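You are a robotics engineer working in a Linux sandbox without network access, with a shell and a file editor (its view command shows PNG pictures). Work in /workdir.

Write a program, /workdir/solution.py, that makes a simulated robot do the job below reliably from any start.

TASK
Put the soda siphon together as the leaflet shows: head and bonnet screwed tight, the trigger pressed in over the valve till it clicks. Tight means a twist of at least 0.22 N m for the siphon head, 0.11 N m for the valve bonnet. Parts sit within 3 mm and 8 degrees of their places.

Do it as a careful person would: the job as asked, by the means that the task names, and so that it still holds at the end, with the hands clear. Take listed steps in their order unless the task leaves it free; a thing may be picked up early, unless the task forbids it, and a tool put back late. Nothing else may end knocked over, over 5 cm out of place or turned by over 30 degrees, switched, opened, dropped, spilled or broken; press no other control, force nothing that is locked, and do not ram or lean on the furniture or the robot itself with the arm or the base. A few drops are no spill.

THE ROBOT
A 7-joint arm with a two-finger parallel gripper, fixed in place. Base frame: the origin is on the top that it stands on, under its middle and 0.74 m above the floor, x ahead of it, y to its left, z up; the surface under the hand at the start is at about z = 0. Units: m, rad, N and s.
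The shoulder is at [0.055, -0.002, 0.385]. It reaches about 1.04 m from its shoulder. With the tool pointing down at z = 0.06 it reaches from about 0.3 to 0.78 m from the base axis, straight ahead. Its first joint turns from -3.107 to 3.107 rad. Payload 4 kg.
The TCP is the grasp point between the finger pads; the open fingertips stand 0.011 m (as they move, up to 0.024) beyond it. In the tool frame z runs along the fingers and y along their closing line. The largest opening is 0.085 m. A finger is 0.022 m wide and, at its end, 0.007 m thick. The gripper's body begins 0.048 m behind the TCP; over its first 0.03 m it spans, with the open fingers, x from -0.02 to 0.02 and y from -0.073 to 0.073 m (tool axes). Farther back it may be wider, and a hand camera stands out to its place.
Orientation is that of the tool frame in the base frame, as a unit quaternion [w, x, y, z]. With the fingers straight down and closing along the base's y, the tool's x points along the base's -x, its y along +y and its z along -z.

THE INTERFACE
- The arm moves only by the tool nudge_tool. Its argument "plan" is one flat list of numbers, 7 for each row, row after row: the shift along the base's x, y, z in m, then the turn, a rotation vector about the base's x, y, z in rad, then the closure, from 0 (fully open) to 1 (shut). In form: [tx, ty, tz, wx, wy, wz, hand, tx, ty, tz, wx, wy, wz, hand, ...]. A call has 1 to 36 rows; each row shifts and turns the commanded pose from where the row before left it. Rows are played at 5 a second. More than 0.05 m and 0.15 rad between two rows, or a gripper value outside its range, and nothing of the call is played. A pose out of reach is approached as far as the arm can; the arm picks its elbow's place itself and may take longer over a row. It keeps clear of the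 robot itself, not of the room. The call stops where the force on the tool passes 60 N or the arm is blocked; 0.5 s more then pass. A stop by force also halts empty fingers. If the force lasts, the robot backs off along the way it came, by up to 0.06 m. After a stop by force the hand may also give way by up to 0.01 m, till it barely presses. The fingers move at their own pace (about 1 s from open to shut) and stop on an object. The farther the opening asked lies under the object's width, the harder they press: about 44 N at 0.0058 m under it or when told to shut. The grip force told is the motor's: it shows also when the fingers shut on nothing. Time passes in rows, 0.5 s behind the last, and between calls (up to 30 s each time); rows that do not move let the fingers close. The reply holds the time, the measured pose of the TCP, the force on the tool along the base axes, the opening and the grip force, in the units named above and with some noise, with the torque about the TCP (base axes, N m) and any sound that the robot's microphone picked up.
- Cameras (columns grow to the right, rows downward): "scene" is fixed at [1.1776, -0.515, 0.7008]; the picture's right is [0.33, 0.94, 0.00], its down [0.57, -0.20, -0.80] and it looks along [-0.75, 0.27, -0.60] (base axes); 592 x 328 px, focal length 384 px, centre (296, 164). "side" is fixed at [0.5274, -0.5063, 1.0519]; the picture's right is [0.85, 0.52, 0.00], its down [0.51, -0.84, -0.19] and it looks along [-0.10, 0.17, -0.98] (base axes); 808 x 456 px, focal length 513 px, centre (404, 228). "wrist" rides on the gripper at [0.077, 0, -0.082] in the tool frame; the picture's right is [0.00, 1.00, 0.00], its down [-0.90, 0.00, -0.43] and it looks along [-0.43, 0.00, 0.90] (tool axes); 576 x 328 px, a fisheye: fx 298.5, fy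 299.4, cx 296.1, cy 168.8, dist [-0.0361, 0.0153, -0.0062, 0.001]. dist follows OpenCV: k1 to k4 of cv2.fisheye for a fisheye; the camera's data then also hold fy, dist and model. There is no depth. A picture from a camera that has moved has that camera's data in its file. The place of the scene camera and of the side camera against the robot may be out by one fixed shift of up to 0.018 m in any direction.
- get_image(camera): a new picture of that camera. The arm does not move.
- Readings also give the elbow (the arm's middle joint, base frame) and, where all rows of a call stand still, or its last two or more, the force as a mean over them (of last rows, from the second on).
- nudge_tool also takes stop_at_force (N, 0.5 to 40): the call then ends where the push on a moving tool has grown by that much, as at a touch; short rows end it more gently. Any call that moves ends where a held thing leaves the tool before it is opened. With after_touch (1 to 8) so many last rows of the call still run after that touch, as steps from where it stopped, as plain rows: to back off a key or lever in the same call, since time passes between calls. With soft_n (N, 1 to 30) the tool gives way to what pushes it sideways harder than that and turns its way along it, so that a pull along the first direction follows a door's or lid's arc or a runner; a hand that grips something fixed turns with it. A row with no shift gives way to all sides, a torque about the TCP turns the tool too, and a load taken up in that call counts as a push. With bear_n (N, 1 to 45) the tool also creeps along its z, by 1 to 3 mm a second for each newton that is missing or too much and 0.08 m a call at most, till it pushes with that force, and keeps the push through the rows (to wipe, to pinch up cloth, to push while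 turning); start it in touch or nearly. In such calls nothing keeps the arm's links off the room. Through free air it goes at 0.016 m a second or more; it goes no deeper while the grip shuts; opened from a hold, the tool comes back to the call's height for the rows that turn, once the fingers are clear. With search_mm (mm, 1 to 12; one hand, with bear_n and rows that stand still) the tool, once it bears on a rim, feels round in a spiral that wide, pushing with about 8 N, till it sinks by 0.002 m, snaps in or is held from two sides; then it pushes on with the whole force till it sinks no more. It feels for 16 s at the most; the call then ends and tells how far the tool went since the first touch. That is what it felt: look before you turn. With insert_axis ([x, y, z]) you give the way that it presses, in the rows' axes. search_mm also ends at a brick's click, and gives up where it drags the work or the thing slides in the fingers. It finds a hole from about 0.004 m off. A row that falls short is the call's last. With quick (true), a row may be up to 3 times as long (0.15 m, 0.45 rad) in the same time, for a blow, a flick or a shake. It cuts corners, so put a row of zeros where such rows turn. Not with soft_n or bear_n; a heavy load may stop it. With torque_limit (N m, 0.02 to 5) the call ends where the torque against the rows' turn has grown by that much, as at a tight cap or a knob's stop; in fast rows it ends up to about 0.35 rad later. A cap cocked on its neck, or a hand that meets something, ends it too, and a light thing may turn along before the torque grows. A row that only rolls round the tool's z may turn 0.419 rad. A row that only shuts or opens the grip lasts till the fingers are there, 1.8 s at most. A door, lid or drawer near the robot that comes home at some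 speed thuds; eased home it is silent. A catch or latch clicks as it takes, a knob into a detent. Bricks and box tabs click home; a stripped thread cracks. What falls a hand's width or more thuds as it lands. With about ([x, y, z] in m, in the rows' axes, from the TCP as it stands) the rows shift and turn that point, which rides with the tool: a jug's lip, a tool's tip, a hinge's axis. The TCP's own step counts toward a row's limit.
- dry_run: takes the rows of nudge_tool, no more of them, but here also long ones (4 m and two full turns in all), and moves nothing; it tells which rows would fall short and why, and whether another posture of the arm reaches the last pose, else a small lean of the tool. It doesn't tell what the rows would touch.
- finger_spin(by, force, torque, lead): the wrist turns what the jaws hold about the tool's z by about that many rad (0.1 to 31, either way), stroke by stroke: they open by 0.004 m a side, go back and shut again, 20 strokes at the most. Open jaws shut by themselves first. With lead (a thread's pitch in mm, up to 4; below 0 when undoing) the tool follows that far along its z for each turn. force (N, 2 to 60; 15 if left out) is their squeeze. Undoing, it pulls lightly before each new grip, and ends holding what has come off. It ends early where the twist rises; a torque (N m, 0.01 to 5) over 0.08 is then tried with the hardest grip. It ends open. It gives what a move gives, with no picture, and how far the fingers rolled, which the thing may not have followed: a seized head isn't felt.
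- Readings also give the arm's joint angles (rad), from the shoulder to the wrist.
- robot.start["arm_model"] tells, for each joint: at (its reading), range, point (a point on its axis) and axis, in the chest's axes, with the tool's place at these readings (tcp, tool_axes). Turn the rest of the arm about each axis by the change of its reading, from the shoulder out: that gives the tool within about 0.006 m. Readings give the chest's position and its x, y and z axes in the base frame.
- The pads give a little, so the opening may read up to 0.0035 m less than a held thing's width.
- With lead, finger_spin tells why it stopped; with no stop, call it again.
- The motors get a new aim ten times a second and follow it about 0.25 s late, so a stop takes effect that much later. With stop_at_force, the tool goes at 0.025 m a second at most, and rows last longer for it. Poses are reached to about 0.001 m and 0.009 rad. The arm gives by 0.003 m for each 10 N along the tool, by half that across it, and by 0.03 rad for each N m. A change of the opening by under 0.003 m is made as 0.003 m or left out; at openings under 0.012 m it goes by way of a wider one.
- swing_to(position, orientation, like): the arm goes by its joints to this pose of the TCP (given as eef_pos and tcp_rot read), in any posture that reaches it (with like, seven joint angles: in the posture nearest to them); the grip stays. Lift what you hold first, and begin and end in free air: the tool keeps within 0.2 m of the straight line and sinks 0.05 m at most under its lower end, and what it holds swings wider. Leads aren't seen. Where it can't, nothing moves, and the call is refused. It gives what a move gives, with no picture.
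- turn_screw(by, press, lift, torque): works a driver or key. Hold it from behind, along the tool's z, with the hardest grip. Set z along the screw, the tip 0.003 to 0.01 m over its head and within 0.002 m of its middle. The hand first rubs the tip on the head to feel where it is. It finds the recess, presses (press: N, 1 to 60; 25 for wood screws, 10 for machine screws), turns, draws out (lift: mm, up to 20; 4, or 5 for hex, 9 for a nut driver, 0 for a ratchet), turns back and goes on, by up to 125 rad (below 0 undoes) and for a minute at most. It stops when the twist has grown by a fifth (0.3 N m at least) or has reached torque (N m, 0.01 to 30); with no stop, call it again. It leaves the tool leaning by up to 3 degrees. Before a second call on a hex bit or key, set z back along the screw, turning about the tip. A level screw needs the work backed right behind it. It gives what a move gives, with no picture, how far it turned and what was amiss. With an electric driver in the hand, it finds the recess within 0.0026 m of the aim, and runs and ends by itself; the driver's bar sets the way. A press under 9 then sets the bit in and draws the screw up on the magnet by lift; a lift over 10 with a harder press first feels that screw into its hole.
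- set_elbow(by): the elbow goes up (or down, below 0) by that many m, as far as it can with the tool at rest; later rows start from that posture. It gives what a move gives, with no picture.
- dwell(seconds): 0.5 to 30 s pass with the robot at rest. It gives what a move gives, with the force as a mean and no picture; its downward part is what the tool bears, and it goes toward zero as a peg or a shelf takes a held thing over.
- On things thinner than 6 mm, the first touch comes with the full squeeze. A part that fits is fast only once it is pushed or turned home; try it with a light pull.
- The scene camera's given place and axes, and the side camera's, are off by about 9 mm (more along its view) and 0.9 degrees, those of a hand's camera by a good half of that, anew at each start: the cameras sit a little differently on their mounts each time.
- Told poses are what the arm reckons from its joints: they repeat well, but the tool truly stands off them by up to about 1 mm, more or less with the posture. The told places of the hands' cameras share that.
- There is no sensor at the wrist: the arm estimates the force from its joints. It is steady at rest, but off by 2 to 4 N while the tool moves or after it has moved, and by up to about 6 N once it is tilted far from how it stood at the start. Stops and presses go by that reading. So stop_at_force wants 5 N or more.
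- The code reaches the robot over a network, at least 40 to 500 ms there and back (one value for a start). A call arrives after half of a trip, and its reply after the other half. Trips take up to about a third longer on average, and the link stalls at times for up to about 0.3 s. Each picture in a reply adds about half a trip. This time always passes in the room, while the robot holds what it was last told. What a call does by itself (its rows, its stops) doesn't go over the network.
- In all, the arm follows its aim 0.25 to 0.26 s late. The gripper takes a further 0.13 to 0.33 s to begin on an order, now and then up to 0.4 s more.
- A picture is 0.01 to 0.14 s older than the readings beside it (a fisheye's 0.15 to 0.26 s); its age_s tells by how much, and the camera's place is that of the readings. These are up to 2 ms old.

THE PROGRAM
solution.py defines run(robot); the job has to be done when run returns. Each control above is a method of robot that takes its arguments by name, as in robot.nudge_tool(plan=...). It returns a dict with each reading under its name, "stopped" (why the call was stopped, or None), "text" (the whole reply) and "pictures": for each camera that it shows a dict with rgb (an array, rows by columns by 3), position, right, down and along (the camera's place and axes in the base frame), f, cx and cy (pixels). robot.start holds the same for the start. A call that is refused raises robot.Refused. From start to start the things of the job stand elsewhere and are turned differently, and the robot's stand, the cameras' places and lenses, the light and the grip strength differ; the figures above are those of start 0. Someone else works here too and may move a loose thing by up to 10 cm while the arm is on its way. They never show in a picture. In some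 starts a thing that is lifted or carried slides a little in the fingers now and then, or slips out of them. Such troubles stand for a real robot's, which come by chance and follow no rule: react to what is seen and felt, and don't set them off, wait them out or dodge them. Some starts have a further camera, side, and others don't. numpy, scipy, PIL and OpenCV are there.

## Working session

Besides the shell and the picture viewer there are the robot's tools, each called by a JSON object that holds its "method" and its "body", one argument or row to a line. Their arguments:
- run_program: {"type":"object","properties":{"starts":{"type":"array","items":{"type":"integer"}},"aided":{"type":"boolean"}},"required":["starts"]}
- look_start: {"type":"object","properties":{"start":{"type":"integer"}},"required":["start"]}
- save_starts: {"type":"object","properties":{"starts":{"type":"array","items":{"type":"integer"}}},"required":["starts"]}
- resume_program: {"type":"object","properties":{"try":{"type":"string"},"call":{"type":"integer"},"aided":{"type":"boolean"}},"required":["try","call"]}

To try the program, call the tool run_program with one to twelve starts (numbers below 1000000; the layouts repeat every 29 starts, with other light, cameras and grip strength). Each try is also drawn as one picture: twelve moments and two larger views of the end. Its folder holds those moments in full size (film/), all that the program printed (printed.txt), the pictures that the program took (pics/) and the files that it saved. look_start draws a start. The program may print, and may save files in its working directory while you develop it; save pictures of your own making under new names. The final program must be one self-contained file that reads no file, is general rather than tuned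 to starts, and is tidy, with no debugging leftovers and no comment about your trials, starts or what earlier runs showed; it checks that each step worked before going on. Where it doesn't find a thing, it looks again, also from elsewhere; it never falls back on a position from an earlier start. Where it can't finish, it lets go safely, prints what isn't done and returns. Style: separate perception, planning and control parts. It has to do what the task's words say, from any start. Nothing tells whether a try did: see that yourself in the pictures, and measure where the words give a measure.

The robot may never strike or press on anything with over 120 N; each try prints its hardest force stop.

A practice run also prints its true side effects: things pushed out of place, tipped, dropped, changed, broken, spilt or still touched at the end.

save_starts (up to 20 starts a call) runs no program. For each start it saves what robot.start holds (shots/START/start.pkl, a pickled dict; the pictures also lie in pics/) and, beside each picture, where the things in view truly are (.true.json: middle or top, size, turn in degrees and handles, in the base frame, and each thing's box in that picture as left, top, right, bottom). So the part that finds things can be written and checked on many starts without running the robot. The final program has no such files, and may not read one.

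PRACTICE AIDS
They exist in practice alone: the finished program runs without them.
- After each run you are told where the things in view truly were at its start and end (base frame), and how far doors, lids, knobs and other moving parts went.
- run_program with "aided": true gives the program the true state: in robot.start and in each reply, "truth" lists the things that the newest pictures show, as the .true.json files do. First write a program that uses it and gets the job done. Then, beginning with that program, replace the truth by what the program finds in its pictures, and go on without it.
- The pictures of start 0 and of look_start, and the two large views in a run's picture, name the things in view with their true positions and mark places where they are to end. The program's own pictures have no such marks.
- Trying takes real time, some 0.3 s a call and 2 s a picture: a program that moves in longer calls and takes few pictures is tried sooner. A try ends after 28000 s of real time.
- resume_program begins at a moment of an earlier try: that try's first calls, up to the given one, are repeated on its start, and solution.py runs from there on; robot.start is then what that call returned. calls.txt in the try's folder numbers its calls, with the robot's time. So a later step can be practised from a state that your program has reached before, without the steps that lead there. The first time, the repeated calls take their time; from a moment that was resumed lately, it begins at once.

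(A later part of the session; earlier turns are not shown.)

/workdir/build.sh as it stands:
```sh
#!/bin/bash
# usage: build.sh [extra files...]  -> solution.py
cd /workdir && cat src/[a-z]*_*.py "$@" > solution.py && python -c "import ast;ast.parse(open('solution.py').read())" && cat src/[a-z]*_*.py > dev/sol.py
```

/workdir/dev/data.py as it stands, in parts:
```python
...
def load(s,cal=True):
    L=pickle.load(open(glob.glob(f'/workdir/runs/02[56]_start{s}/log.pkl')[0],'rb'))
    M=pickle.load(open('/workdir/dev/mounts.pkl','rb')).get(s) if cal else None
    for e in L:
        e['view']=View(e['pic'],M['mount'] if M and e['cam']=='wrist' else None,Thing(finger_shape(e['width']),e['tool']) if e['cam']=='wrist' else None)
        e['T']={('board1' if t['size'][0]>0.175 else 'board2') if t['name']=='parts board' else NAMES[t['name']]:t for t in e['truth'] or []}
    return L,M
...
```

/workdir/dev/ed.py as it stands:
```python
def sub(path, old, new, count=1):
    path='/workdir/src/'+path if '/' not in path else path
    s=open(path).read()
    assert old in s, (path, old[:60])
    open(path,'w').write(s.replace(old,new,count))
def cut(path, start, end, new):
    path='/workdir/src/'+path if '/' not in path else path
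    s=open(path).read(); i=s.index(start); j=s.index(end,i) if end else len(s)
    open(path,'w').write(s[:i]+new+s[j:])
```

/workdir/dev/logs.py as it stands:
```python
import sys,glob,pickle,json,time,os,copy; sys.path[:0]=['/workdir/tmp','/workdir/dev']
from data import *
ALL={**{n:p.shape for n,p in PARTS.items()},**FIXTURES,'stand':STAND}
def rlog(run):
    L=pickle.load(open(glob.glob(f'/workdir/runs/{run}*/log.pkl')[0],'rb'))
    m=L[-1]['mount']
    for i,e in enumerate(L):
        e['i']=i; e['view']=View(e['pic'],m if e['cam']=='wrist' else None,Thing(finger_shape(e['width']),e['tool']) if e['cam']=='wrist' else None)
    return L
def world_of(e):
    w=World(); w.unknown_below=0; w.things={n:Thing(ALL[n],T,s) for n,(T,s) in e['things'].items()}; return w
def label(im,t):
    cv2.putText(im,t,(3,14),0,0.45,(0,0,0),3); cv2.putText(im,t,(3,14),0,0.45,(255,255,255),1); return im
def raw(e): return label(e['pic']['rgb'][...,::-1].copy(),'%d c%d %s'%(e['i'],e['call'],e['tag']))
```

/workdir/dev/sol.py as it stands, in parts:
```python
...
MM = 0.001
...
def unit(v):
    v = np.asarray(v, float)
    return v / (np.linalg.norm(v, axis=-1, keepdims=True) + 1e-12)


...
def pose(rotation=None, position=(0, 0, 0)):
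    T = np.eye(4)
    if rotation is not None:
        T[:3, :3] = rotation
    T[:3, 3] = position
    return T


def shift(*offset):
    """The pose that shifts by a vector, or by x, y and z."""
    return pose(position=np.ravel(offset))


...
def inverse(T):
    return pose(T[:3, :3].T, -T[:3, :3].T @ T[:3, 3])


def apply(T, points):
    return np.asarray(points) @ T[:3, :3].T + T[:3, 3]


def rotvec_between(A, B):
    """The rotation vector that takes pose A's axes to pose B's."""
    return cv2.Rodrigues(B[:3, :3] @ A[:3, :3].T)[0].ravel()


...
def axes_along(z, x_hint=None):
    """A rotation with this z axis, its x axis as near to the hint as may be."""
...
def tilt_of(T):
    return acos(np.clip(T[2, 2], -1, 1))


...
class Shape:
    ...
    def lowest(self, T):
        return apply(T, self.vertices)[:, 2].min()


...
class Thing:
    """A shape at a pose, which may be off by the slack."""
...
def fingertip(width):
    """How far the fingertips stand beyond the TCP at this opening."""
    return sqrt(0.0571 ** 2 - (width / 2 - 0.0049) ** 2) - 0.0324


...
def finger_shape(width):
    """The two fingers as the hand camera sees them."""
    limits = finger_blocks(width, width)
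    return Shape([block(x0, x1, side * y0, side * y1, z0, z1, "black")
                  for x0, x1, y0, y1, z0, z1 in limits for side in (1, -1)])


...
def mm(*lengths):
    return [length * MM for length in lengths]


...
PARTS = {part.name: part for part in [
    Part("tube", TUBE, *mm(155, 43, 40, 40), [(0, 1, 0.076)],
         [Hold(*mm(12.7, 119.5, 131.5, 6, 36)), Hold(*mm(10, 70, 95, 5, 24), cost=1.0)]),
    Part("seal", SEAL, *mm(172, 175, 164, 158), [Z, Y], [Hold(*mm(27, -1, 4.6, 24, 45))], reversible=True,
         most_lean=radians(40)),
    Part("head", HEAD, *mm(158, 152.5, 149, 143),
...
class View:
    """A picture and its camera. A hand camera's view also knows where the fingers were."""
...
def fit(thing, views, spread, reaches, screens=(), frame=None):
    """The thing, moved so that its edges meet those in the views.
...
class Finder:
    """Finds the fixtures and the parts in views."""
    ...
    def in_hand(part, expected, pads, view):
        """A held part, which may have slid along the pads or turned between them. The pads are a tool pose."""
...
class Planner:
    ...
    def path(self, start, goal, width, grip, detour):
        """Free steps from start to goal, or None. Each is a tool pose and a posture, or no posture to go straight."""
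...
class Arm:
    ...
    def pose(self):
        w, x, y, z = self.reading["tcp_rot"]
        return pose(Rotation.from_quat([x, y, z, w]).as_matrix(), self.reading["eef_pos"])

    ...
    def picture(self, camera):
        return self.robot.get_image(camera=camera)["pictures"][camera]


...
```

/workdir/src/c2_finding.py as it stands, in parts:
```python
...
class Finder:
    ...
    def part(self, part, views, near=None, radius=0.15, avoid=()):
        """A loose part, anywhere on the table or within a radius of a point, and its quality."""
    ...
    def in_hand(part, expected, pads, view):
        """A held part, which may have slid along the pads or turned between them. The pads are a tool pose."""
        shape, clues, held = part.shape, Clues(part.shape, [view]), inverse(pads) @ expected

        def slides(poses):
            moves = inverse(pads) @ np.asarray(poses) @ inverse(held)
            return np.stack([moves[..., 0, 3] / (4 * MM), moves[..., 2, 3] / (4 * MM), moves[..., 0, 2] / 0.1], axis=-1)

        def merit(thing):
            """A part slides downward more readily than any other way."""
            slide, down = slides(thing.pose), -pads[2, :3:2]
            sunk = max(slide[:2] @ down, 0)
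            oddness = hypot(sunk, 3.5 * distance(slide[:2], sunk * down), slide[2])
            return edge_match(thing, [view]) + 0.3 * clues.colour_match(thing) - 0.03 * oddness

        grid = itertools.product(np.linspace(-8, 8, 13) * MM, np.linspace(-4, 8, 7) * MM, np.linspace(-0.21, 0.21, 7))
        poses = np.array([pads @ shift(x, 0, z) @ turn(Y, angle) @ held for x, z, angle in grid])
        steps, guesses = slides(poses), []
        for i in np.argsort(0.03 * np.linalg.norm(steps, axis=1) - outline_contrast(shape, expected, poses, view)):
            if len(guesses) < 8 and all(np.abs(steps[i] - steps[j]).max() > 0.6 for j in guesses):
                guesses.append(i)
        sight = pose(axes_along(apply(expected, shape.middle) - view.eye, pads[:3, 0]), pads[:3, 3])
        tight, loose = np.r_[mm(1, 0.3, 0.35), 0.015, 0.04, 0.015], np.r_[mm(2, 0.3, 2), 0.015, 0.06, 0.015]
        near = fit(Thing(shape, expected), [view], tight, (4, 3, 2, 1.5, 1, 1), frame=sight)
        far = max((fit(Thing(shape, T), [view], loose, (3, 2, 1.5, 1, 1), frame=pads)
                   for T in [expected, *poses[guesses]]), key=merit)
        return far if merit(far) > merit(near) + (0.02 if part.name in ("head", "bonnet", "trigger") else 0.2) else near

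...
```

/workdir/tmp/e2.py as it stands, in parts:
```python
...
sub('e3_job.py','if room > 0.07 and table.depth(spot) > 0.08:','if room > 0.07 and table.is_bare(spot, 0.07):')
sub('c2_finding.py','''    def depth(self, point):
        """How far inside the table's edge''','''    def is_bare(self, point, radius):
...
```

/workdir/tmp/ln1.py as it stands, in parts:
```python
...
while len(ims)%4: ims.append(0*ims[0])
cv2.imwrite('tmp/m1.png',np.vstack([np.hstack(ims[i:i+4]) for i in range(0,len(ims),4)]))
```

```bash
cd /workdir && cat > tmp/hs.py <<'E'
# collect the in-hand views of all recent runs
import sys; sys.path[:0]=['dev','tmp']
from logs import *
D=[]
for f in sorted(glob.glob('/workdir/runs/0[345]?_*/log.pkl')):
    run=f.split('/')[3]
    if int(run[:3])<38 or int(run[:3]) in (42,43,45,46,48): continue
    L=pickle.load(open(f,'rb'))
    for i,e in enumerate(L):
        if e['grip'] and e['tag'].startswith('insert') and e['grip'][0] in e['T']:
            first=not L[i-1]['grip']
            D.append(dict(e,run=run,first=first,mount=L[-1]['mount'],last=not L[i+1]['grip'] if i+1<len(L) else True))
pickle.dump(D,open('tmp/hs.pkl','wb')); print(len(D))
E
python tmp/hs.py; cat > tmp/hs1.py <<'E'
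import sys; sys.path[:0]=['dev','tmp']
from logs import *
np.set_printoptions(precision=2,suppress=True,linewidth=200)
D=pickle.load(open('tmp/hs.pkl','rb'))
for n in sys.argv[1].split(','):
    R=[]
    for e in D:
        if e['grip'][0]!=n or not e['first']: continue
        p=PARTS[n]; v=View(e['pic'],e['mount'],Thing(finger_shape(e['width']),e['tool'])); t=e['T'][n]
        prior=e['tool']@inverse(e['grip'][1]); th=Finder.in_hand(p,prior,e['tool']@shift(0,0,fingertip(e['width'])-6*MM),v)
        ax=e['tool'][:3,:3]; h=unit(np.cross(ax[:,1],-Z)); F=np.array([h,np.cross(-Z,h),-Z]).T
        err=lambda T:(apply(T,p.shape.middle)-t['centre'])@F*1e3
        rot=np.degrees(rotvec_between(prior,th.pose))@F
        tl=lambda T:min(np.degrees(tilt_of(T)),180-np.degrees(tilt_of(T)))
        R.append([*err(prior),*err(th.pose),tl(prior),tl(th.pose),min(t['tilt'],180-t['tilt']),rot[1],np.degrees(pi-tilt_of(e['tool']))])
        if len(sys.argv)>2: print(e['run'],e['call'],np.round(R[-1],1))
    R=np.array(R); print(n,len(R))
    for nm,m in (('straight',R[:,10]<10),('aslant',R[:,10]>=10)):
        r=R[m]
        if len(r)<3: continue
        mad=lambda a:1.48*np.median(np.abs(a-np.median(a,axis=0)),axis=0)
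        print('  ',nm,len(r),'prior',np.median(r[:,:3],0),mad(r[:,:3]),'fit',np.median(r[:,3:6],0),mad(r[:,3:6]),'tilt err prior %.1f fit %.1f'%(np.abs(r[:,6]-r[:,8]).mean(),np.abs(r[:,7]-r[:,8]).mean()),'rot %.1f %.1f'%(np.median(r[:,9]),mad(r[:,9])))
E
export OMP_NUM_THREADS=1; python tmp/hs1.py spring v > tmp/a.txt & python tmp/hs1.py stem,seal,tube,bonnet,head,trigger; wait; cat tmp/a.txt
```

```text
818
stem 77
   straight 52 prior [-0.25  0.02  0.4 ] [0.62 0.41 0.37] fit [-0.2  -0.07  0.59] [0.61 0.39 0.39] tilt err prior 0.2 fit 0.9 rot -0.8 0.4
   aslant 25 prior [0.17 0.03 0.22] [0.8  0.54 0.95] fit [-0.03 -0.09  0.22] [0.59 0.51 1.1 ] tilt err prior 0.3 fit 0.9 rot 0.5 1.1
seal 80
   straight 75 prior [-0.03 -0.05  0.2 ] [0.51 0.36 0.45] fit [-0.14  0.02  0.07] [0.5  0.28 0.42] tilt err prior 0.4 fit 0.6 rot -0.6 0.5
   aslant 5 prior [-0.27 -0.37 -0.11] [0.4  0.4  0.45] fit [-0.34 -0.16 -0.16] [0.51 0.21 0.67] tilt err prior 0.8 fit 0.6 rot -0.3 1.3
tube 83
   straight 46 prior [-0.03  0.03  0.35] [0.53 0.47 0.3 ] fit [ 0.04 -0.06  0.44] [0.52 0.37 0.28] tilt err prior 0.2 fit 0.3 rot -0.0 0.1
   aslant 37 prior [-0.19  0.2   0.24] [0.71 0.58 0.46] fit [0.11 0.15 0.14] [0.52 0.56 0.53] tilt err prior 0.4 fit 0.4 rot 0.1 0.4
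bonnet 79
   straight 51 prior [-0.17  0.01  0.3 ] [0.62 0.3  0.44] fit [-0.28 -0.04  0.29] [0.49 0.38 0.41] tilt err prior 0.2 fit 0.3 rot -0.0 0.3
   aslant 28 prior [-0.12  0.1   0.2 ] [0.83 0.27 0.66] fit [0.17 0.03 0.23] [0.46 0.27 0.76] tilt err prior 0.2 fit 0.6 rot -0.3 0.6
head 78
   aslant 77 prior [-1.09 -0.19 -0.49] [0.64 0.47 0.8 ] fit [-0.32 -0.2  -0.2 ] [0.48 0.5  0.55] tilt err prior 1.2 fit 0.5 rot -0.3 0.6
trigger 80
   straight 3 prior [ 0.35 -0.58 -0.07] [0.14 0.39 0.01] fit [ 0.36 -0.69 -0.59] [0.46 0.21 0.8 ] tilt err prior 2.5 fit 0.5 rot 3.2 0.5
   aslant 77 prior [ 0.18  0.1  -0.07] [0.52 0.57 0.67] fit [ 0.2   0.13 -0.02] [0.49 0.41 0.58] tilt err prior 0.7 fit 0.6 rot -0.2 1.0
038_start52 311 [ 0.5  0.1 -0.6  0.7  0.  -0.5  0.2  1.3  0.   1.1 90.1]
038_start53 310 [-0.1  0.2  0.5 -0.3  0.4  0.3  0.3  0.3  0.  -0.1  0.2]
038_start55 285 [ 0.6  0.4  0.6  0.1  0.8  0.6  0.1  3.7  0.  -3.7  0.1]
038_start57 378 [-0.8  0.3  0.3 -0.7  0.2  0.3  0.2  1.   0.   0.7  0.2]
039_start46 375 [ 0.3  0.4  0.2 -0.4  0.4  1.   0.2  0.5  0.  -0.7 90.3]
039_start54 311 [-1.   0.6  0.  -0.9  0.5  0.3  0.4  1.5  0.  -1.8  0.4]
039_start57 272 [-1.3 -0.2  0.1 -0.9 -0.   0.3  0.3  0.8  0.   0.5  0.3]
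039_start59 1450 [-0.2 -0.1  0.1 -0.4  0.   0.4  0.2  0.7  0.  -0.7 90.3]
039_start60 281 [ 0.1  0.8  0.  -0.2  0.6 -0.1  0.2  0.3  0.   0.   0.1]
039_start61 226 [ 0.9  0.6  0.6  0.3  0.6  0.5  0.2  3.7  0.  -3.6  0.2]
039_start62 647 [-1.6 -0.3 -0.  -1.6 -0.7  0.1  0.2  0.8  0.  -0.5 15.3]
039_start63 218 [ 0.2 -0.2  1.   0.  -0.3  1.1  0.1  2.1  0.  -2.   0.1]
039_start65 332 [ 0.9 -0.2  0.3  1.  -0.1  0.2  0.1  1.8  0.   1.2  0.1]
039_start66 323 [ 0.1  0.2 -1.1 -0.2  0.5 -0.7  0.1  2.6  4.  -2.7 15. ]
040_start67 268 [-0.3  0.4  0.9 -0.4  0.5  1.2  0.2  3.1  0.  -3.   0.3]
040_start68 264 [-0.6 -0.1  0.6 -0.7 -0.2  0.6  0.   0.4  0.   0.4 15.1]
040_start69 220 [ 0.5 -0.3  0.  -0.  -0.3 -0.1  0.2  2.2  1.  -2.  14.9]
040_start70 227 [ 1.1 -0.3  0.2  0.5 -0.   0.   0.2  2.8  0.  -2.7  0.2]
040_start71 230 [-1.1 -0.2  0.1 -1.3  0.1  0.4  0.1  3.4  0.  -3.3  0. ]
040_start72 235 [ 0.6  0.3  0.7  0.5  0.1  0.8  0.1  1.1  0.  -1.1  0.1]
040_start73 225 [-0.6 -0.5  0.6 -0.5 -0.5  0.8  0.1  0.2  0.   0.1  0.2]
040_start74 230 [ 0.1  0.6  0.6 -0.1  0.4  0.5  0.2  0.4  0.  -0.2  0.1]
040_start75 229 [-0.  -0.3  0.1  0.7  0.1  0.1  0.2  1.1  1.  -0.6 45. ]
040_start76 238 [-0.6  0.   0.6 -0.5 -0.1  0.7  0.1  0.4  0.  -0.4  0.1]
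040_start77 247 [ 0.2 -0.2  0.   0.1 -0.2  0.1  0.2  1.   0.  -0.8  0.3]
040_start78 310 [ 0.  -0.3  1.2 -0.4 -0.4  0.8  0.1  0.6  0.   0.4 14.7]
041_start79 260 [-0.4 -0.1  0.4 -0.4 -0.   0.4  0.1  0.3  0.   0.2  0.2]
041_start80 237 [ 0.4 -0.3  0.6 -0.2 -0.5  0.3  0.1  1.4  0.  -1.   0.1]
041_start81 235 [-0.7  0.   0.7 -0.7  0.4  0.7  0.2  1.6  0.  -1.3  0.1]
041_start82 463 [ 0.5  0.1  0.5 -0.3  0.1  0.   0.   1.3  0.   1.2  0. ]
041_start83 267 [-0.3 -0.4  0.3 -0.3  0.1  0.4  0.2  0.8  0.   0.4  0.3]
041_start84 259 [-0.8 -0.3  1.9 -1.4 -0.4  1.6  0.2  1.5  0.  -1.3  0.2]
041_start85 244 [  0.5  -0.6  -6.8   2.6  -0.1  -2.8   0.1  10.2   2.  -10.2  14.8]
041_start86 232 [-1.2 -0.6  0.7 -1.1 -0.3  0.7  0.3  1.3  0.   1.   0.3]
041_start87 230 [ 0.3 -0.3  0.6 -0.6  0.1  0.1  0.2  0.4  0.  -0.2  0.2]
041_start88 270 [ 0.2 -0.2  0.9 -0.2 -0.1  0.8  0.4  2.1  0.  -2.   0.4]
041_start89 213 [ 0.3 -0.4  0.5 -0.4 -0.2  0.4  0.   2.2  0.  -2.1  0.2]
041_start90 233 [ 0.  -0.4  0.8 -0.4 -0.2  0.8  0.1  2.9  0.  -2.9  0.3]
044_start100 250 [-0.5  0.   1.5 -0.2  0.2  1.6  0.2  1.   0.   1.1  0.3]
044_start101 264 [-0.3 -0.   0.2 -0.2 -0.   0.3  0.1  0.7  0.   0.7  0.3]
044_start90 234 [ 0.8 -0.4 -0.   0.5 -0.5 -0.   0.1  2.5  0.  -2.5  0.1]
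044_start91 263 [ 0.2  0.1  0.3 -0.5  0.  -0.2  0.1  1.2  0.  -1.1  0.3]
044_start92 224 [-0.3  0.3  2.5 -1.2  0.4  2.1  0.   2.1  1.  -2.   0.1]
044_start93 229 [ 0.4 -0.4  0.9  0.1 -0.5  0.9  0.1  2.7  0.  -2.6  0.1]
044_start94 262 [-0.5 -0.6  0.7 -1.  -0.6  0.6  0.3  1.   0.  -0.6  0.1]
044_start96 218 [ 0.3 -0.1  0.4 -0.1 -0.1  0.2  0.3  2.   0.  -1.7 15.3]
044_start97 228 [-0.9 -0.6  0.1 -0.6 -0.7  0.4  0.1  0.7  0.  -0.7 15.1]
044_start98 220 [ 0.1 -0.  -0.   0.5  0.3  0.2  0.3  2.   1.   1.5 14.7]
044_start99 229 [-0.3 -0.3 -0.3 -0.6 -0.2 -0.3  0.1  1.7  0.  -1.5  0.2]
047_start102 274 [-0.4 -0.4  0.4 -0.8 -0.4  0.4  0.1  1.9  0.  -1.9  0.2]
047_start103 228 [-0.4 -0.2  0.6 -0.  -0.1  0.8  0.3  1.2  0.   1.3  0.3]
047_start104 236 [-0.5 -0.2  0.8 -0.1  0.3  0.9  0.1  1.4  0.   0.2 44.9]
047_start105 238 [-0.5 -0.1  0.5 -0.7 -0.2  0.6  0.1  2.6  0.  -2.6  0.1]
047_start106 246 [-0.7 -0.   0.8 -0.8  0.   0.8  0.1  0.9  0.   0.7  0.2]
047_start107 227 [-0.9 -0.   0.6 -1.  -0.1  0.8  0.1  3.5  0.  -3.5 15. ]
047_start109 222 [ 0.  -0.8  0.5  0.  -0.9  0.5  0.2  1.4  0.   1.1  0.3]
047_start111 252 [-0.  -0.1  3.  -0.5  0.   3.   0.2  3.3  0.  -3.4  0.2]
047_start112 354 [-1.6 -0.2 -4.  -2.3 -0.1  1.5  0.   0.5  0.  -0.5  0. ]
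047_start113 231 [ 0.  -0.2 -0.   0.2 -0.2  0.4  0.2  1.   0.  -0.8  0.2]
049_start114 240 [ 0.2 -0.   0.7 -0.5 -0.1  0.9  0.1  4.1  0.  -4.  15.3]
049_start115 232 [-0.7 -0.4  1.  -0.7 -0.2  1.   0.2  1.4  0.   1.6  0.1]
049_start116 286 [ 0.8  0.3 -1.5  0.5  0.4 -0.8  0.   1.5  0.   1.5 89.8]
049_start117 280 [ 0.1  0.2  0.8 -0.1  0.4  1.   0.3  2.8  0.  -3.1  0.3]
049_start118 223 [-0.2 -0.3  0.4 -0.7 -0.2  0.2  0.2  2.8  0.  -3.   0.1]
049_start119 239 [-0.5  0.4  0.4 -0.6  0.5  0.2  0.3  1.5  0.   1.3  0.6]
049_start120 238 [ 0.7  0.2  0.6 -0.  -0.  -0.1  0.   0.8  0.  -0.8 15. ]
049_start121 252 [ 0.2 -0.1  0.4 -0.1 -0.2  0.2  0.2  0.8  0.  -0.7  0.2]
049_start122 282 [-2.6 -0.7  0.9 -2.8 -0.7  0.9  0.1  0.9  0.  -0.7  0.2]
049_start123 254 [ 0.2  0.4  0.8 -0.4  0.4  0.6  0.1  2.4  0.  -2.2  0.1]
049_start124 228 [-1.1 -0.9  0.1 -0.  -0.6  0.7  0.1  1.3  0.   0.  14.7]
051_start131 232 [ 1.2  0.2  0.4  0.4  0.4  0.1  0.1  3.7  1.  -3.8  0.1]
051_start132 242 [ 0.7  0.4  0.2  0.5  0.3  0.   0.2  1.9  0.  -2.   0. ]
051_start133 255 [-1.4 -0.2  0.8 -1.7  0.4  0.8  0.1  3.2  0.  -3.2 30.2]
051_start135 236 [ 0.2  0.9  0.3 -0.   0.7  0.4  0.1  1.7  0.  -1.6  0. ]
spring 74
   straight 54 prior [-0.04 -0.13  0.5 ] [0.62 0.4  0.3 ] fit [-0.37 -0.02  0.45] [0.49 0.33 0.46] tilt err prior 0.2 fit 1.6 rot -1.0 1.8
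   aslant 20 prior [ 0.04 -0.07  0.1 ] [0.69 0.33 0.73] fit [-0.19 -0.03  0.27] [0.51 0.47 0.68] tilt err prior 0.5 fit 1.7 rot -0.7 1.6
```

```bash
cd /workdir && cat src/c1_vision.py
```

```text
# ----------------------------------------------------------------------------------------------
# Perception
# ----------------------------------------------------------------------------------------------

# Each colour's middle and spread against the table's: red over green, blue over green, lightness (logs).
COLOURS = {"table": ((0, 0, -0.08), (0.013, 0.05, 0.22)),
           "wood": ((0.15, 0.04, -0.33), (0.03, 0.06, 0.25)),
           "brass": ((0.01, -0.5, -0.45), (0.06, 0.15, 0.4)),
           "steel": ((0.02, 0.33, -0.35), (0.025, 0.1, 0.35)),
           "black": ((0.03, 0.32, -1.15), (0.035, 0.13, 0.3)),
           "white": ((0.025, 0.32, -0.05), (0.025, 0.08, 0.25)),
           "paper": ((0.02, 0.37, 0.05), (0.02, 0.06, 0.25)),
           "red": ((0.7, 0.22, -0.85), (0.12, 0.08, 0.25)),
           "blue": ((-0.34, 0.6, -0.67), (0.13, 0.13, 0.35)),
           "brown": ((0.25, 0.26, -1.1), (0.08, 0.12, 0.4))}


class View:
    """A picture and its camera. A hand camera's view also knows where the fingers were."""

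    def __init__(self, picture, mount=None, fingers=None):
        self.rgb = picture["rgb"]
        self.focal = np.array([picture["f"], picture.get("fy", picture["f"])])
        self.centre = np.array([picture["cx"], picture["cy"]])
        self.bend = picture.get("dist")
        u, _, vt = np.linalg.svd(np.column_stack([picture["right"], picture["down"], picture["along"]]))
        self.told = pose(u @ vt, picture["position"])
        self.fingers, self._evidence = fingers, {}
        self.set_mount(np.eye(4) if mount is None else mount)

    def set_mount(self, mount):
        """The mount is how the camera truly sits, seen from where it is told to be."""
        self.pose = self.told @ mount
        self.eye = self.pose[:3, 3]

    def _stretch(self, angle):
        return np.polyval([*self.bend[::-1], 1], angle ** 2)

    def project(self, points):
        local = (np.asarray(points) - self.eye) @ self.pose[:3, :3]
        if self.bend is None:
            return local[..., :2] / np.maximum(local[..., 2:], 1e-6) * self.focal + self.centre
        off_axis = np.hypot(local[..., 0], local[..., 1]) + 1e-12
        angle = np.minimum(np.arctan2(off_axis, local[..., 2]), 1.5)
        return local[..., :2] * (angle * self._stretch(angle) / off_axis)[..., None] * self.focal + self.centre

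    def rays(self, pixels):
        flat = (np.asarray(pixels, float) - self.centre) / self.focal
        radius = np.linalg.norm(flat, axis=-1, keepdims=True) + 1e-12
        angle = np.arctan(radius) if self.bend is None else radius
        for _ in range(0 if self.bend is None else 5):
            angle = radius / self._stretch(angle)
        return np.concatenate([flat * np.sin(angle) / radius, np.cos(angle)], axis=-1) @ self.pose[:3, :3].T

    def on_plane(self, pixels, height):
        rays = self.rays(pixels)
        return self.eye + rays * (height - self.eye[2]) / np.minimum(rays[..., 2:], -1e-3)

    def pixel_size(self, point):
        return np.linalg.norm(point - self.eye) / self.focal[0]

    def sample(self, image, pixels, interpolation=cv2.INTER_LINEAR):
        """An image's values at a 2-D array of pixel places; zero outside."""
        places = np.clip(pixels, -50, 2000).astype(np.float32)
        return cv2.remap(image, places[..., 0], places[..., 1], interpolation)

    def silhouette(self, solids, T, mask=None):
        mask = np.zeros(self.rgb.shape[:2], np.uint8) if mask is None else mask
        for solid in solids:
            corners = np.round(8 * np.clip(self.project(apply(T, solid.corners)), -2000, 2000)).astype(np.int32)
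            cv2.fillConvexPoly(mask, cv2.convexHull(corners), 1, shift=3)
        return mask

    @cached_property
    def in_frame(self):
        """Where the picture shows anything: off its border and inside a fisheye's circle."""
        rows, columns = np.indices(self.rgb.shape[:2])
        inside = np.zeros(rows.shape, bool)
        inside[4:-4, 4:-4] = True
        return inside & ((self.bend is None) | (np.hypot(columns - self.centre[0], rows - self.centre[1]) < 300))

    @cached_property
    def unblocked(self):
        """Where the picture shows the room and not the fingers."""
        if self.fingers is None:
            return self.in_frame.astype(np.uint8)
        fingers = cv2.dilate(self.silhouette(self.fingers.shape.solids, self.fingers.pose), np.ones((3, 3), np.uint8))
        return (self.in_frame & (fingers == 0)).astype(np.uint8)

    @cached_property
    def smooth(self):
        return cv2.GaussianBlur(np.sqrt(self.rgb.astype(np.float32) / 255), (0, 0), 0.6)

    def shows(self, points):
        return self.sample(self.unblocked, self.project(points)[None], cv2.INTER_NEAREST)[0] > 0

    @cached_property
    def hues(self):
        """The picture's colours against the table's, which is its commonest yellow."""
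        logs = np.log(cv2.GaussianBlur(self.rgb.astype(np.float32), (0, 0), 0.8) + 10)
        blue = logs[..., 2] - logs[..., 1]
        hues = np.dstack([logs[..., 0] - logs[..., 1] + 0.3 * blue, blue, logs[..., 1]])
        yellow = hues[(np.abs(hues[..., 0]) < 0.17) & (blue < -0.2) & (blue > -0.75) & (hues[..., 2] > 4.3)]
        table = np.array([-0.02, -0.45, 5.2], np.float32)
        if len(yellow) > 500:
            counts, bins = np.histogram(yellow[:, 0], 34)
            table = np.median(yellow[np.abs(yellow[:, 0] - bins[counts.argmax()]) < 0.03], axis=0)
        hues -= table
        hues[..., 0] -= 0.3 * np.minimum(hues[..., 1] + 0.6, 0)
        hues[..., 1] = np.maximum(hues[..., 1], -0.6)
        return hues

    def likelihood(self, colour):
        middle, spread = np.float32(COLOURS[colour])
        return -2.5 * np.log1p(np.square((self.hues - middle) / spread) / 4).sum(axis=2) - np.log(spread).sum()

    def evidence(self, colour):
        """For each pixel, from -1 to 1: whether it has this colour rather than a top's or some other."""
        if colour not in self._evidence:
            rivals = [self.likelihood(other) for other in ("table", "wood") if other != colour]
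            evidence = np.tanh((self.likelihood(colour) - np.maximum(np.max(rivals, axis=0), 0.5)) / 2)
            if colour in ("brass", "steel", "white", "paper"):
                glare = (self.rgb[..., :2].min(axis=2) > 245) & (rivals[0] < 3)
                evidence[glare] = np.maximum(evidence[glare], 0.3)
            self._evidence[colour] = evidence
        return self._evidence[colour]


class Edges:
    """A model's edges in a view, matched to the nearest edges of the picture."""

    def __init__(self, view, thing, reach, screens=()):
        """The reach is in pixels. Screens are other things that may stand in front."""
        T = thing.pose
        step = max(1 * MM, 2.5 * view.pixel_size(thing.middle))
        points, along = thing.shape.outline(apply(inverse(T), view.eye), step)
        points, along = apply(T, points), along @ T[:3, :3].T
        if len(points):
            seen = view.shows(points)
            for screen in screens:
                seen &= ~screen.hides(points, view.eye)
            points, along = points[seen], along[seen]
        self.points = points
        self.offsets, self.weights, self.gradients = np.zeros(0), np.zeros(0), np.zeros((0, 3))
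        if len(points):
            self._match(view, along, reach)

    def _match(self, view, along, reach):
        pixels = view.project(self.points)
        across = unit(view.project(self.points + 0.1 * MM * along) - pixels)[:, ::-1] * [1, -1]
        tries = np.arange(-3 * reach - 1, 3 * reach + 1.01, 0.5)
        one, other = (view.sample(view.smooth, pixels[:, None] + (tries[:, None] + side) * across[:, None],
                                  cv2.INTER_CUBIC) for side in (0.7, -0.7))
        contrast = np.linalg.norm(one - other, axis=2)
        peak = np.zeros(contrast.shape, bool)
        peak[:, 1:-1] = (contrast[:, 1:-1] >= contrast[:, :-2]) & (contrast[:, 1:-1] > contrast[:, 2:])
        merit = peak * contrast ** 2 / (contrast ** 2 + 0.05 ** 2) * np.exp(-0.5 * (tries / reach) ** 2)
        row, best = np.arange(len(pixels)), merit.argmax(axis=1).clip(1, len(tries) - 2)
        before, at, after = (contrast[row, best + k] for k in (-1, 0, 1))
        between = np.clip((before - after) / np.minimum(before - 2 * at + after, -1e-6), -1, 1)
        self.offsets, self.weights = tries[best] + 0.25 * between, merit[row, best]
        # How far, in pixels, an edge moves across itself for each metre that its point moves.
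        self.gradients = np.stack([np.sum((view.project(self.points + 1e-5 * axis) - pixels) * across, axis=1)
                                   for axis in (X, Y, Z)], axis=1) / 1e-5

    def jacobian(self, about):
        """How the edges move with a shift of the model and a turn about a point."""
        return np.hstack([self.gradients, np.cross(self.points - about, self.gradients)])


def nudged(T, step, about):
    return shift(step[:3]) @ turned(T, step[3:], about)


def fit(thing, views, spread, reaches, screens=(), frame=None):
    """The thing, moved so that its edges meet those in the views.

    The spread tells how far its pose may be off: three shifts and three turns, in the frame
    if one is given, else along the base's axes and about the thing's middle.
    """
    frame = shift(thing.middle) if frame is None else frame
    basis, about = np.kron(np.eye(2), frame[:3, :3]) * spread, frame[:3, 3]
    moved, so_far = thing, np.zeros(6)
    for reach in reaches:
        found = [Edges(view, moved, reach, screens) for view in views]
        J = np.vstack([edges.jacobian(about + basis[:3] @ so_far) for edges in found]) @ basis
        offsets = np.concatenate([edges.offsets for edges in found])
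        weights = np.concatenate([edges.weights / max(1, edges.weights.sum() / 40) for edges in found]) / reach ** 2
        so_far += np.linalg.solve(J.T @ (J * weights[:, None]) + np.eye(6), J.T @ (weights * offsets) - so_far)
        moved = Thing(thing.shape, nudged(thing.pose, basis @ so_far, about), thing.slack)
    return moved


def edge_match(thing, views, screens=()):
    """From 0 to 1: how well the views bear out the thing's edges."""
    weights = np.concatenate([Edges(view, thing, 1, screens).weights for view in views])
    return weights.sum() / (len(weights) + 3)


def outline_contrast(shape, T, poses, view):
    """From 0 to 1, for each of some poses near T: how much of the shape's outline runs along edges of a view."""
    points, along = shape.outline(apply(inverse(T), view.eye), max(1 * MM, shape.radius / 20))
    seen = view.shows(apply(T, points))
    if not seen.any():
        return np.zeros(len(poses))
    pixels, ahead = (view.project(ends[seen] @ np.swapaxes(poses[:, :3, :3], 1, 2) + poses[:, None, :3, 3])
                     for ends in (points, points + 0.1 * MM * along))
    across = unit(ahead - pixels)[..., ::-1] * [1.5, -1.5]
    one, other = (view.sample(view.smooth, pixels + side * across) for side in (1, -1))
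    contrast = np.linalg.norm(one - other, axis=2)
    shown = view.sample(view.unblocked, pixels, cv2.INTER_NEAREST)
    edginess = shown * contrast ** 2 / (contrast ** 2 + 0.08 ** 2)
    return edginess.sum(axis=1) / (0.8 * shown.sum(axis=1) + 0.2 * seen.sum() + 3)


def calibrate(things, views, mount, reaches):
    """Finds how the hand camera sits, and moves some things that stand on the table to their true places."""
    spread = np.concatenate([[6 * MM] * 3 + [0.012] * 3] + [[0.01, 0.01, 0, 0, 0, 0.1]] * len(things))
    for reach in reaches:
        normal, pull = np.zeros((len(spread), len(spread))), np.zeros(len(spread))
        for view in views:
            view.set_mount(mount)
            for k, thing in enumerate(things, 1):
                edges = Edges(view, thing, reach, [other for other in things if other is not thing])
                J = np.zeros((len(edges.points), len(spread)))
                J[:, :6] = -edges.jacobian(view.eye) @ np.kron(np.eye(2), view.pose[:3, :3])
                J[:, 6 * k:6 * k + 6] = edges.jacobian(thing.middle)
                weights = edges.weights / max(1, edges.weights.sum() / 40) / reach ** 2
                normal += J.T @ (J * weights[:, None])
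                pull += J.T @ (weights * edges.offsets)
        pull[:6] -= np.r_[mount[:3, 3], rotvec_between(np.eye(4), mount)] / spread[:6] ** 2
        step = spread * np.linalg.solve(normal * np.outer(spread, spread) + np.eye(len(spread)), spread * pull)
        mount = mount @ nudged(np.eye(4), step[:6], np.zeros(3))
        for k, thing in enumerate(things, 1):
            thing.pose = nudged(thing.pose, step[6 * k:6 * k + 6], thing.middle)
    for view in views:
        view.set_mount(mount)
    return mount
```

```bash
cd /workdir && cat > tmp/sr.py <<'E'
# where the searches ended, in the tool's frame
import sys; sys.path[:0]=['dev','tmp']
from logs import *
np.set_printoptions(precision=1,suppress=True,linewidth=200)
D=pickle.load(open('tmp/hs.pkl','rb')); out=[]
def P(r):
    w,x,y,z=r['tcp_rot']; return pose(Rotation.from_quat([x,y,z,w]).as_matrix(),r['eef_pos'])
for run in sorted({e['run'] for e in D}):
    F,_=pickle.load(open(f'runs/{run}/calls.pkl','rb')); H=[e for e in D if e['run']==run]
    for i,c in enumerate(F):
        if c['k'].get('search_mm')==3:
            e=[e for e in H if e['call']<c['call']][-1]; a,b=P(F[i-1]['r']),P(c['r'])
            ax=a[:3,:3]; h=unit(np.cross(ax[:,1],-Z)); Fr=np.array([h,np.cross(-Z,h),-Z]).T
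            z=(a@inverse(e['grip'][1])); p=PARTS[e['grip'][0]]
            out.append('%s %s c%d low %.1f moved %s t %.0f tilt %.1f'%(e['grip'][0],run,c['call'],p.shape.lowest(z)*1e3,(b-a)[:3,3]@Fr*1e3,c['r']['clock']-F[i-1]['r']['clock'],np.degrees(pi-tilt_of(a))))
print('\n'.join(sorted(out)))
E
python tmp/sr.py
```

```text
bonnet 038_start57 c1022 low 222.9 moved [1.4 1.3 0.1] t 17 tilt 30.1
bonnet 038_start57 c1140 low 207.6 moved [0.3 0.6 1.6] t 17 tilt 14.7
bonnet 038_start57 c437 low 207.4 moved [ 1.2 -0.6 -0.1] t 17 tilt 0.6
bonnet 038_start57 c485 low 222.2 moved [ 1.6 -1.1 14.6] t 18 tilt 0.3
bonnet 038_start57 c533 low 207.4 moved [-1.7 -1.   0.2] t 17 tilt 0.6
bonnet 038_start57 c584 low 222.8 moved [-1.7 -2.  15.3] t 8 tilt 0.5
bonnet 038_start57 c634 low 207.4 moved [ 0.  -1.3  0.5] t 17 tilt 15.3
bonnet 038_start57 c796 low 207.7 moved [1.2 0.4 0.1] t 17 tilt 0.6
bonnet 038_start57 c846 low 222.2 moved [-0.5 -0.9 14.6] t 18 tilt 0.5
bonnet 038_start57 c936 low 207.6 moved [-1.9  1.4  1.3] t 17 tilt 15.4
bonnet 044_start92 c304 low 198.9 moved [-1.5  1.3  4.5] t 18 tilt 0.3
head 041_start85 c122 low 166.7 moved [-3.4 -0.3 15. ] t 6 tilt 77.9
seal 039_start46 c77 low 167.2 moved [ 0.1  0.5 10.4] t 3 tilt 0.9
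seal 039_start63 c72 low 169.4 moved [-1.6  0.3 14.8] t 18 tilt 14.6
seal 039_start65 c102 low 169.8 moved [ 0.3 -0.4 12.7] t 4 tilt 0.4
seal 040_start70 c75 low 171.1 moved [ 0.7  1.1 14.7] t 5 tilt 44.5
seal 040_start75 c78 low 169.9 moved [-0.1 -0.6 11.9] t 5 tilt 1.6
seal 041_start89 c73 low 170.1 moved [ 0.   0.8 12.2] t 3 tilt 0.2
seal 044_start95 c78 low 169.7 moved [-0.1 -0.4 12. ] t 4 tilt 1.0
seal 044_start96 c75 low 169.5 moved [ 0.6 -0.4 11.8] t 4 tilt 0.9
seal 044_start99 c75 low 168.4 moved [ 0.  -0.5 11.8] t 4 tilt 43.1
seal 047_start102 c76 low 169.4 moved [ 0.3  0.9 11.7] t 4 tilt 0.3
seal 047_start103 c74 low 169.1 moved [ 0.6 -0.2 12.3] t 4 tilt 0.7
seal 047_start109 c75 low 169.2 moved [-0.2 -0.5 11.8] t 4 tilt 1.0
seal 049_start117 c77 low 170.8 moved [-0.1  0.   5.4] t 3 tilt 2.5
seal 049_start122 c123 low 168.1 moved [-1.2  0.1 11.3] t 19 tilt 0.7
spring 038_start55 c293 low 222.4 moved [ 1.5  0.  33.8] t 19 tilt 5.0
spring 039_start62 c651 low 222.4 moved [-3.1  1.1 22.9] t 9 tilt 14.4
spring 039_start65 c340 low 221.3 moved [-1.1 -0.  33.8] t 17 tilt 2.7
spring 040_start71 c236 low 221.7 moved [ 1.   1.5 33.2] t 19 tilt 3.5
spring 041_start79 c264 low 199.0 moved [-1.1  0.6 10.7] t 18 tilt 0.4
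spring 041_start81 c243 low 221.4 moved [-0.3  0.6 33. ] t 19 tilt 4.1
spring 044_start92 c230 low 220.8 moved [ 0.7 -1.7 22.2] t 5 tilt 1.2
spring 044_start98 c228 low 222.2 moved [-2.5 -0.3  0.7] t 17 tilt 9.9
spring 047_start102 c282 low 221.2 moved [-1.6  1.3 33.7] t 19 tilt 4.2
spring 047_start104 c242 low 199.4 moved [ 0.3  0.3 11.8] t 3 tilt 45.1
spring 047_start106 c252 low 199.7 moved [-1.4  1.3 11.5] t 4 tilt 1.1
spring 047_start107 c235 low 222.0 moved [-0.5  1.2 33.6] t 8 tilt 19.0
spring 047_start111 c258 low 220.0 moved [ 2.  -1.8  0.8] t 17 tilt 3.4
spring 049_start117 c286 low 198.9 moved [-0.8  1.3 11.2] t 4 tilt 4.0
stem 039_start54 c280 low 197.3 moved [-1.4  1.4 21.8] t 19 tilt 89.4
stem 039_start62 c611 low 199.1 moved [ 0.5  0.2 23.6] t 5 tilt 87.1
stem 041_start83 c234 low 196.5 moved [-0.3 -1.7 18.4] t 19 tilt 96.6
stem 041_start86 c203 low 197.1 moved [ 0.6 -0.1 20.6] t 4 tilt 0.9
stem 041_start87 c201 low 197.3 moved [-0.5  0.7 21.3] t 4 tilt 1.2
stem 044_start97 c199 low 197.0 moved [ 0.5  1.  21.4] t 18 tilt 0.7
stem 049_start122 c251 low 199.6 moved [-0.3 -1.6 20.1] t 5 tilt 98.3
stem 049_start124 c199 low 197.5 moved [ 0.1  0.2 20.8] t 3 tilt 1.1
trigger 039_start49 c450 low 190.8 moved [-3.3 -0.5 10.7] t 6 tilt 89.7
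trigger 040_start72 c376 low 189.1 moved [-0.2  0.6  8.2] t 18 tilt 80.0
trigger 041_start83 c351 low 190.2 moved [ 1.7  1.  10.9] t 5 tilt 78.4
trigger 041_start84 c384 low 188.3 moved [0.5 0.2 8.9] t 18 tilt 78.4
trigger 044_start91 c382 low 194.4 moved [0.5 0.6 0.2] t 17 tilt 1.3
trigger 044_start91 c431 low 194.0 moved [-0.8  1.2 -0.1] t 17 tilt 4.2
trigger 044_start91 c477 low 192.2 moved [ 1.6 -0.1  0.3] t 17 tilt 3.3
trigger 044_start91 c524 low 196.0 moved [-0.5 -0.8  0.2] t 17 tilt 12.8
trigger 044_start91 c574 low 195.4 moved [-0.6  1.4  0.3] t 17 tilt 5.9
trigger 047_start103 c338 low 187.3 moved [2.2 1.2 8.4] t 18 tilt 85.0
trigger 047_start111 c353 low 187.8 moved [ 0.6 -1.2  7.8] t 18 tilt 90.6
tube 039_start62 c134 low 155.7 moved [-2.   0.7  2.3] t 18 tilt 67.7
tube 047_start106 c53 low 47.5 moved [ 0.6 -0.3  2.3] t 17 tilt 16.7
tube 049_start114 c50 low 43.6 moved [-0.6 -0.9  0.9] t 17 tilt 0.5
```

```bash
cd /workdir && cat > tmp/hs2.py <<'E'
import sys; sys.path[:0]=['dev','tmp']
from logs import *
np.set_printoptions(precision=2,suppress=True,linewidth=200)
D=pickle.load(open('tmp/hs.pkl','rb'))
mad=lambda a:1.48*np.median(np.abs(a-np.median(a,axis=0)),axis=0)
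for n in sys.argv[1].split(','):
    R={}
    for e in D:
        if e['grip'][0]!=n or not e['first']: continue
        p=PARTS[n]; v=View(e['pic'],e['mount'],Thing(finger_shape(e['width']),e['tool'])); t=e['T'][n]
        if min(t['tilt'],180-t['tilt'])>0: continue
        base='bottle' if n in('tube','seal','head') else 'head'
        if base not in e['T']: continue
        prior=e['tool']@inverse(e['grip'][1]); pads=e['tool']@shift(0,0,fingertip(e['width'])-6*MM)
        ax=e['tool'][:3,:3]; h=unit(np.cross(ax[:,1],-Z)); F=np.array([h,np.cross(-Z,h),-Z]).T
        w=world_of(e); b=w.things[base]
        bb=fit(b,[v],np.array([0.8*MM,0.8*MM,0.2*MM,0,0,0]),(3,2,1.5,1,1),[Thing(p.shape,prior),*(o for o in w.things.values() if o is not b)])
        be=(bb.middle-e['T'][base]['centre'])@F*1e3; b0=(b.middle-e['T'][base]['centre'])@F*1e3
        def err(T):
            a=T[:3,2]*np.sign(T[2,2]); return (apply(T,p.shape.middle)-a*p.shape.half[2]-(np.array(t['centre'])-Z*p.shape.half[2]))@F*1e3
        if np.abs(err(prior)).max()>2.2: continue
        sight=pose(axes_along(apply(prior,p.shape.middle)-v.eye,pads[:3,0]),pads[:3,3])
        k='straight' if np.degrees(pi-tilt_of(e['tool']))<20 else 'aslant'
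        R.setdefault((k,'0 prior, no drift'),[]).append(err(prior)-b0)
        R.setdefault((k,'1 prior'),[]).append(err(prior)-be)
        for nm,sp in (('2 old',np.r_[mm(1,.3,.35),.015,.04,.015]),('3 norot',np.r_[mm(1,.3,.35),0,0,0]),('4 norot .5',np.r_[mm(.5,.3,.35),0,0,0]),('5 rot/4',np.r_[mm(1,.3,.35),.004,.01,.004])):
            R.setdefault((k,nm),[]).append(err(fit(Thing(p.shape,prior),[v],sp,(4,3,2,1.5,1,1),frame=sight).pose)-be)
    for k in sorted(R):
        r=np.array(R[k])
        if len(r)>6: print(n,*k,len(r),'mean',r.mean(0)[:2],'sd',r.std(0)[:2],'rms %.2f'%np.sqrt((r[:,:2]**2).sum(1).mean()))
E
export OMP_NUM_THREADS=1; python tmp/hs2.py spring,stem,seal,bonnet,tube
```

```text
spring straight 0 prior, no drift 58 mean [-0.18 -0.01] sd [0.87 0.59] rms 1.06
spring straight 1 prior 58 mean [-0.1  -0.11] sd [0.84 0.58] rms 1.03
spring straight 2 old 58 mean [-0.5  -0.08] sd [0.77 0.58] rms 1.09
spring straight 3 norot 58 mean [-0.22 -0.08] sd [0.68 0.58] rms 0.92
spring straight 4 norot .5 58 mean [-0.19 -0.09] sd [0.71 0.58] rms 0.94
spring straight 5 rot/4 58 mean [-0.26 -0.08] sd [0.67 0.58] rms 0.93
stem aslant 0 prior, no drift 16 mean [0.03 0.61] sd [0.52 0.75] rms 1.09
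stem aslant 1 prior 16 mean [0.06 0.65] sd [0.62 0.65] rms 1.11
stem aslant 2 old 16 mean [0.42 0.51] sd [0.97 0.58] rms 1.31
stem aslant 3 norot 16 mean [0.05 0.54] sd [0.69 0.57] rms 1.05
stem aslant 4 norot .5 16 mean [0.02 0.54] sd [0.67 0.56] rms 1.03
stem aslant 5 rot/4 16 mean [0.09 0.53] sd [0.74 0.55] rms 1.07
stem straight 0 prior, no drift 53 mean [0.1  0.04] sd [0.73 0.57] rms 0.93
stem straight 1 prior 53 mean [-0.04 -0.08] sd [0.71 0.6 ] rms 0.94
stem straight 2 old 53 mean [-0.23 -0.12] sd [0.65 0.54] rms 0.88
stem straight 3 norot 53 mean [ 0.1  -0.11] sd [0.62 0.54] rms 0.83
stem straight 4 norot .5 53 mean [ 0.06 -0.11] sd [0.62 0.54] rms 0.83
stem straight 5 rot/4 53 mean [-0.07 -0.12] sd [0.6  0.54] rms 0.82
seal straight 0 prior, no drift 54 mean [-0.14 -0.03] sd [0.44 0.4 ] rms 0.61
seal straight 1 prior 54 mean [-0.06 -0.02] sd [0.48 0.46] rms 0.67
seal straight 2 old 54 mean [-0.22  0.05] sd [0.44 0.35] rms 0.61
seal straight 3 norot 54 mean [-0.17  0.05] sd [0.43 0.35] rms 0.58
seal straight 4 norot .5 54 mean [-0.17  0.05] sd [0.43 0.35] rms 0.58
seal straight 5 rot/4 54 mean [-0.18  0.05] sd [0.44 0.35] rms 0.59
bonnet aslant 0 prior, no drift 12 mean [-0.44 -0.05] sd [0.74 0.72] rms 1.13
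bonnet aslant 1 prior 12 mean [-0.45 -0.23] sd [0.77 0.68] rms 1.15
bonnet aslant 2 old 12 mean [-0.13 -0.21] sd [0.61 0.63] rms 0.91
bonnet aslant 3 norot 12 mean [-0.03 -0.17] sd [0.61 0.67] rms 0.92
bonnet aslant 4 norot .5 12 mean [-0.05 -0.18] sd [0.6  0.67] rms 0.92
bonnet aslant 5 rot/4 12 mean [-0.06 -0.18] sd [0.64 0.66] rms 0.94
bonnet straight 0 prior, no drift 61 mean [-0.17  0.03] sd [0.75 0.67] rms 1.02
bonnet straight 1 prior 61 mean [-0.19  0.03] sd [0.67 0.5 ] rms 0.86
bonnet straight 2 old 61 mean [-0.32 -0.  ] sd [0.54 0.44] rms 0.77
bonnet straight 3 norot 61 mean [-0.3  0. ] sd [0.54 0.43] rms 0.76
bonnet straight 4 norot .5 61 mean [-0.3  0. ] sd [0.54 0.43] rms 0.76
bonnet straight 5 rot/4 61 mean [-0.31 -0.  ] sd [0.54 0.43] rms 0.75
tube straight 0 prior, no drift 67 mean [0.06 0.04] sd [0.56 0.56] rms 0.80
tube straight 1 prior 67 mean [0.01 0.08] sd [0.63 0.58] rms 0.86
tube straight 2 old 67 mean [0.12 0.03] sd [0.59 0.43] rms 0.74
tube straight 3 norot 67 mean [0.06 0.07] sd [0.51 0.42] rms 0.67
tube straight 4 norot .5 67 mean [0.04 0.07] sd [0.5  0.42] rms 0.66
tube straight 5 rot/4 67 mean [0.11 0.04] sd [0.54 0.41] rms 0.69
```

```bash
cd /workdir && PYTHONPATH=dev python - <<'E'
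from ed import *
sub('c2_finding.py',"""        tight, loose = np.r_[mm(1, 0.3, 0.35), 0.015, 0.04, 0.015], np.r_[mm(2, 0.3, 2), 0.015, 0.06, 0.015]
""","""        # The grip tells a round part's lean better than its outline does.
        tight = np.r_[mm(1, 0.3, 0.35), np.array([0.015, 0.04, 0.015]) * (0.2 if part.is_round else 1)]
        loose = np.r_[mm(2, 0.3, 2), 0.015, 0.06, 0.015]
""")
E
./build.sh; cat > tmp/u.py <<'E'
# pictures of an untraced run: u.py RUN from to
import glob,cv2,numpy as np,sys
run=sys.argv[1]; a,b=int(sys.argv[2]),int(sys.argv[3])
fs=[f for f in sorted(glob.glob(f'runs/{run}/pics/*.png')) if '/000_' not in f]
calls=[l.split() for l in open(f'runs/{run}/calls.txt') if 'get_image' in l]
M={int(c[0]):f for c,f in zip(calls,fs)}; ims=[]
for c in [c for c in sorted(M) if a<=c<=b][:20]:
    im=cv2.resize(cv2.imread(M[c])[:,70:520],None,fx=.8,fy=.8,interpolation=cv2.INTER_AREA); cv2.putText(im,str(c),(4,16),0,.6,(0,255,0),2); ims.append(im)
while len(ims)%4: ims.append(0*ims[0])
cv2.imwrite('tmp/m1.png',np.vstack([np.hstack(ims[i:i+4]) for i in range(0,len(ims),4)])); print(sorted(M))
E
python tmp/u.py 050_start132 248 291
```

```text
[3, 5, 7, 9, 11, 13, 15, 17, 19, 22, 24, 26, 29, 34, 38, 45, 51, 53, 56, 61, 66, 75, 82, 84, 87, 92, 94, 97, 101, 106, 115, 124, 127, 183, 185, 187, 189, 193, 201, 207, 209, 212, 215, 219, 224, 233, 235, 241, 243, 245, 248, 253, 258, 267, 271, 275, 279, 283, 291, 297, 299, 312, 314, 317, 321, 327, 336, 344, 348, 353, 362, 370, 372, 381, 383]
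```

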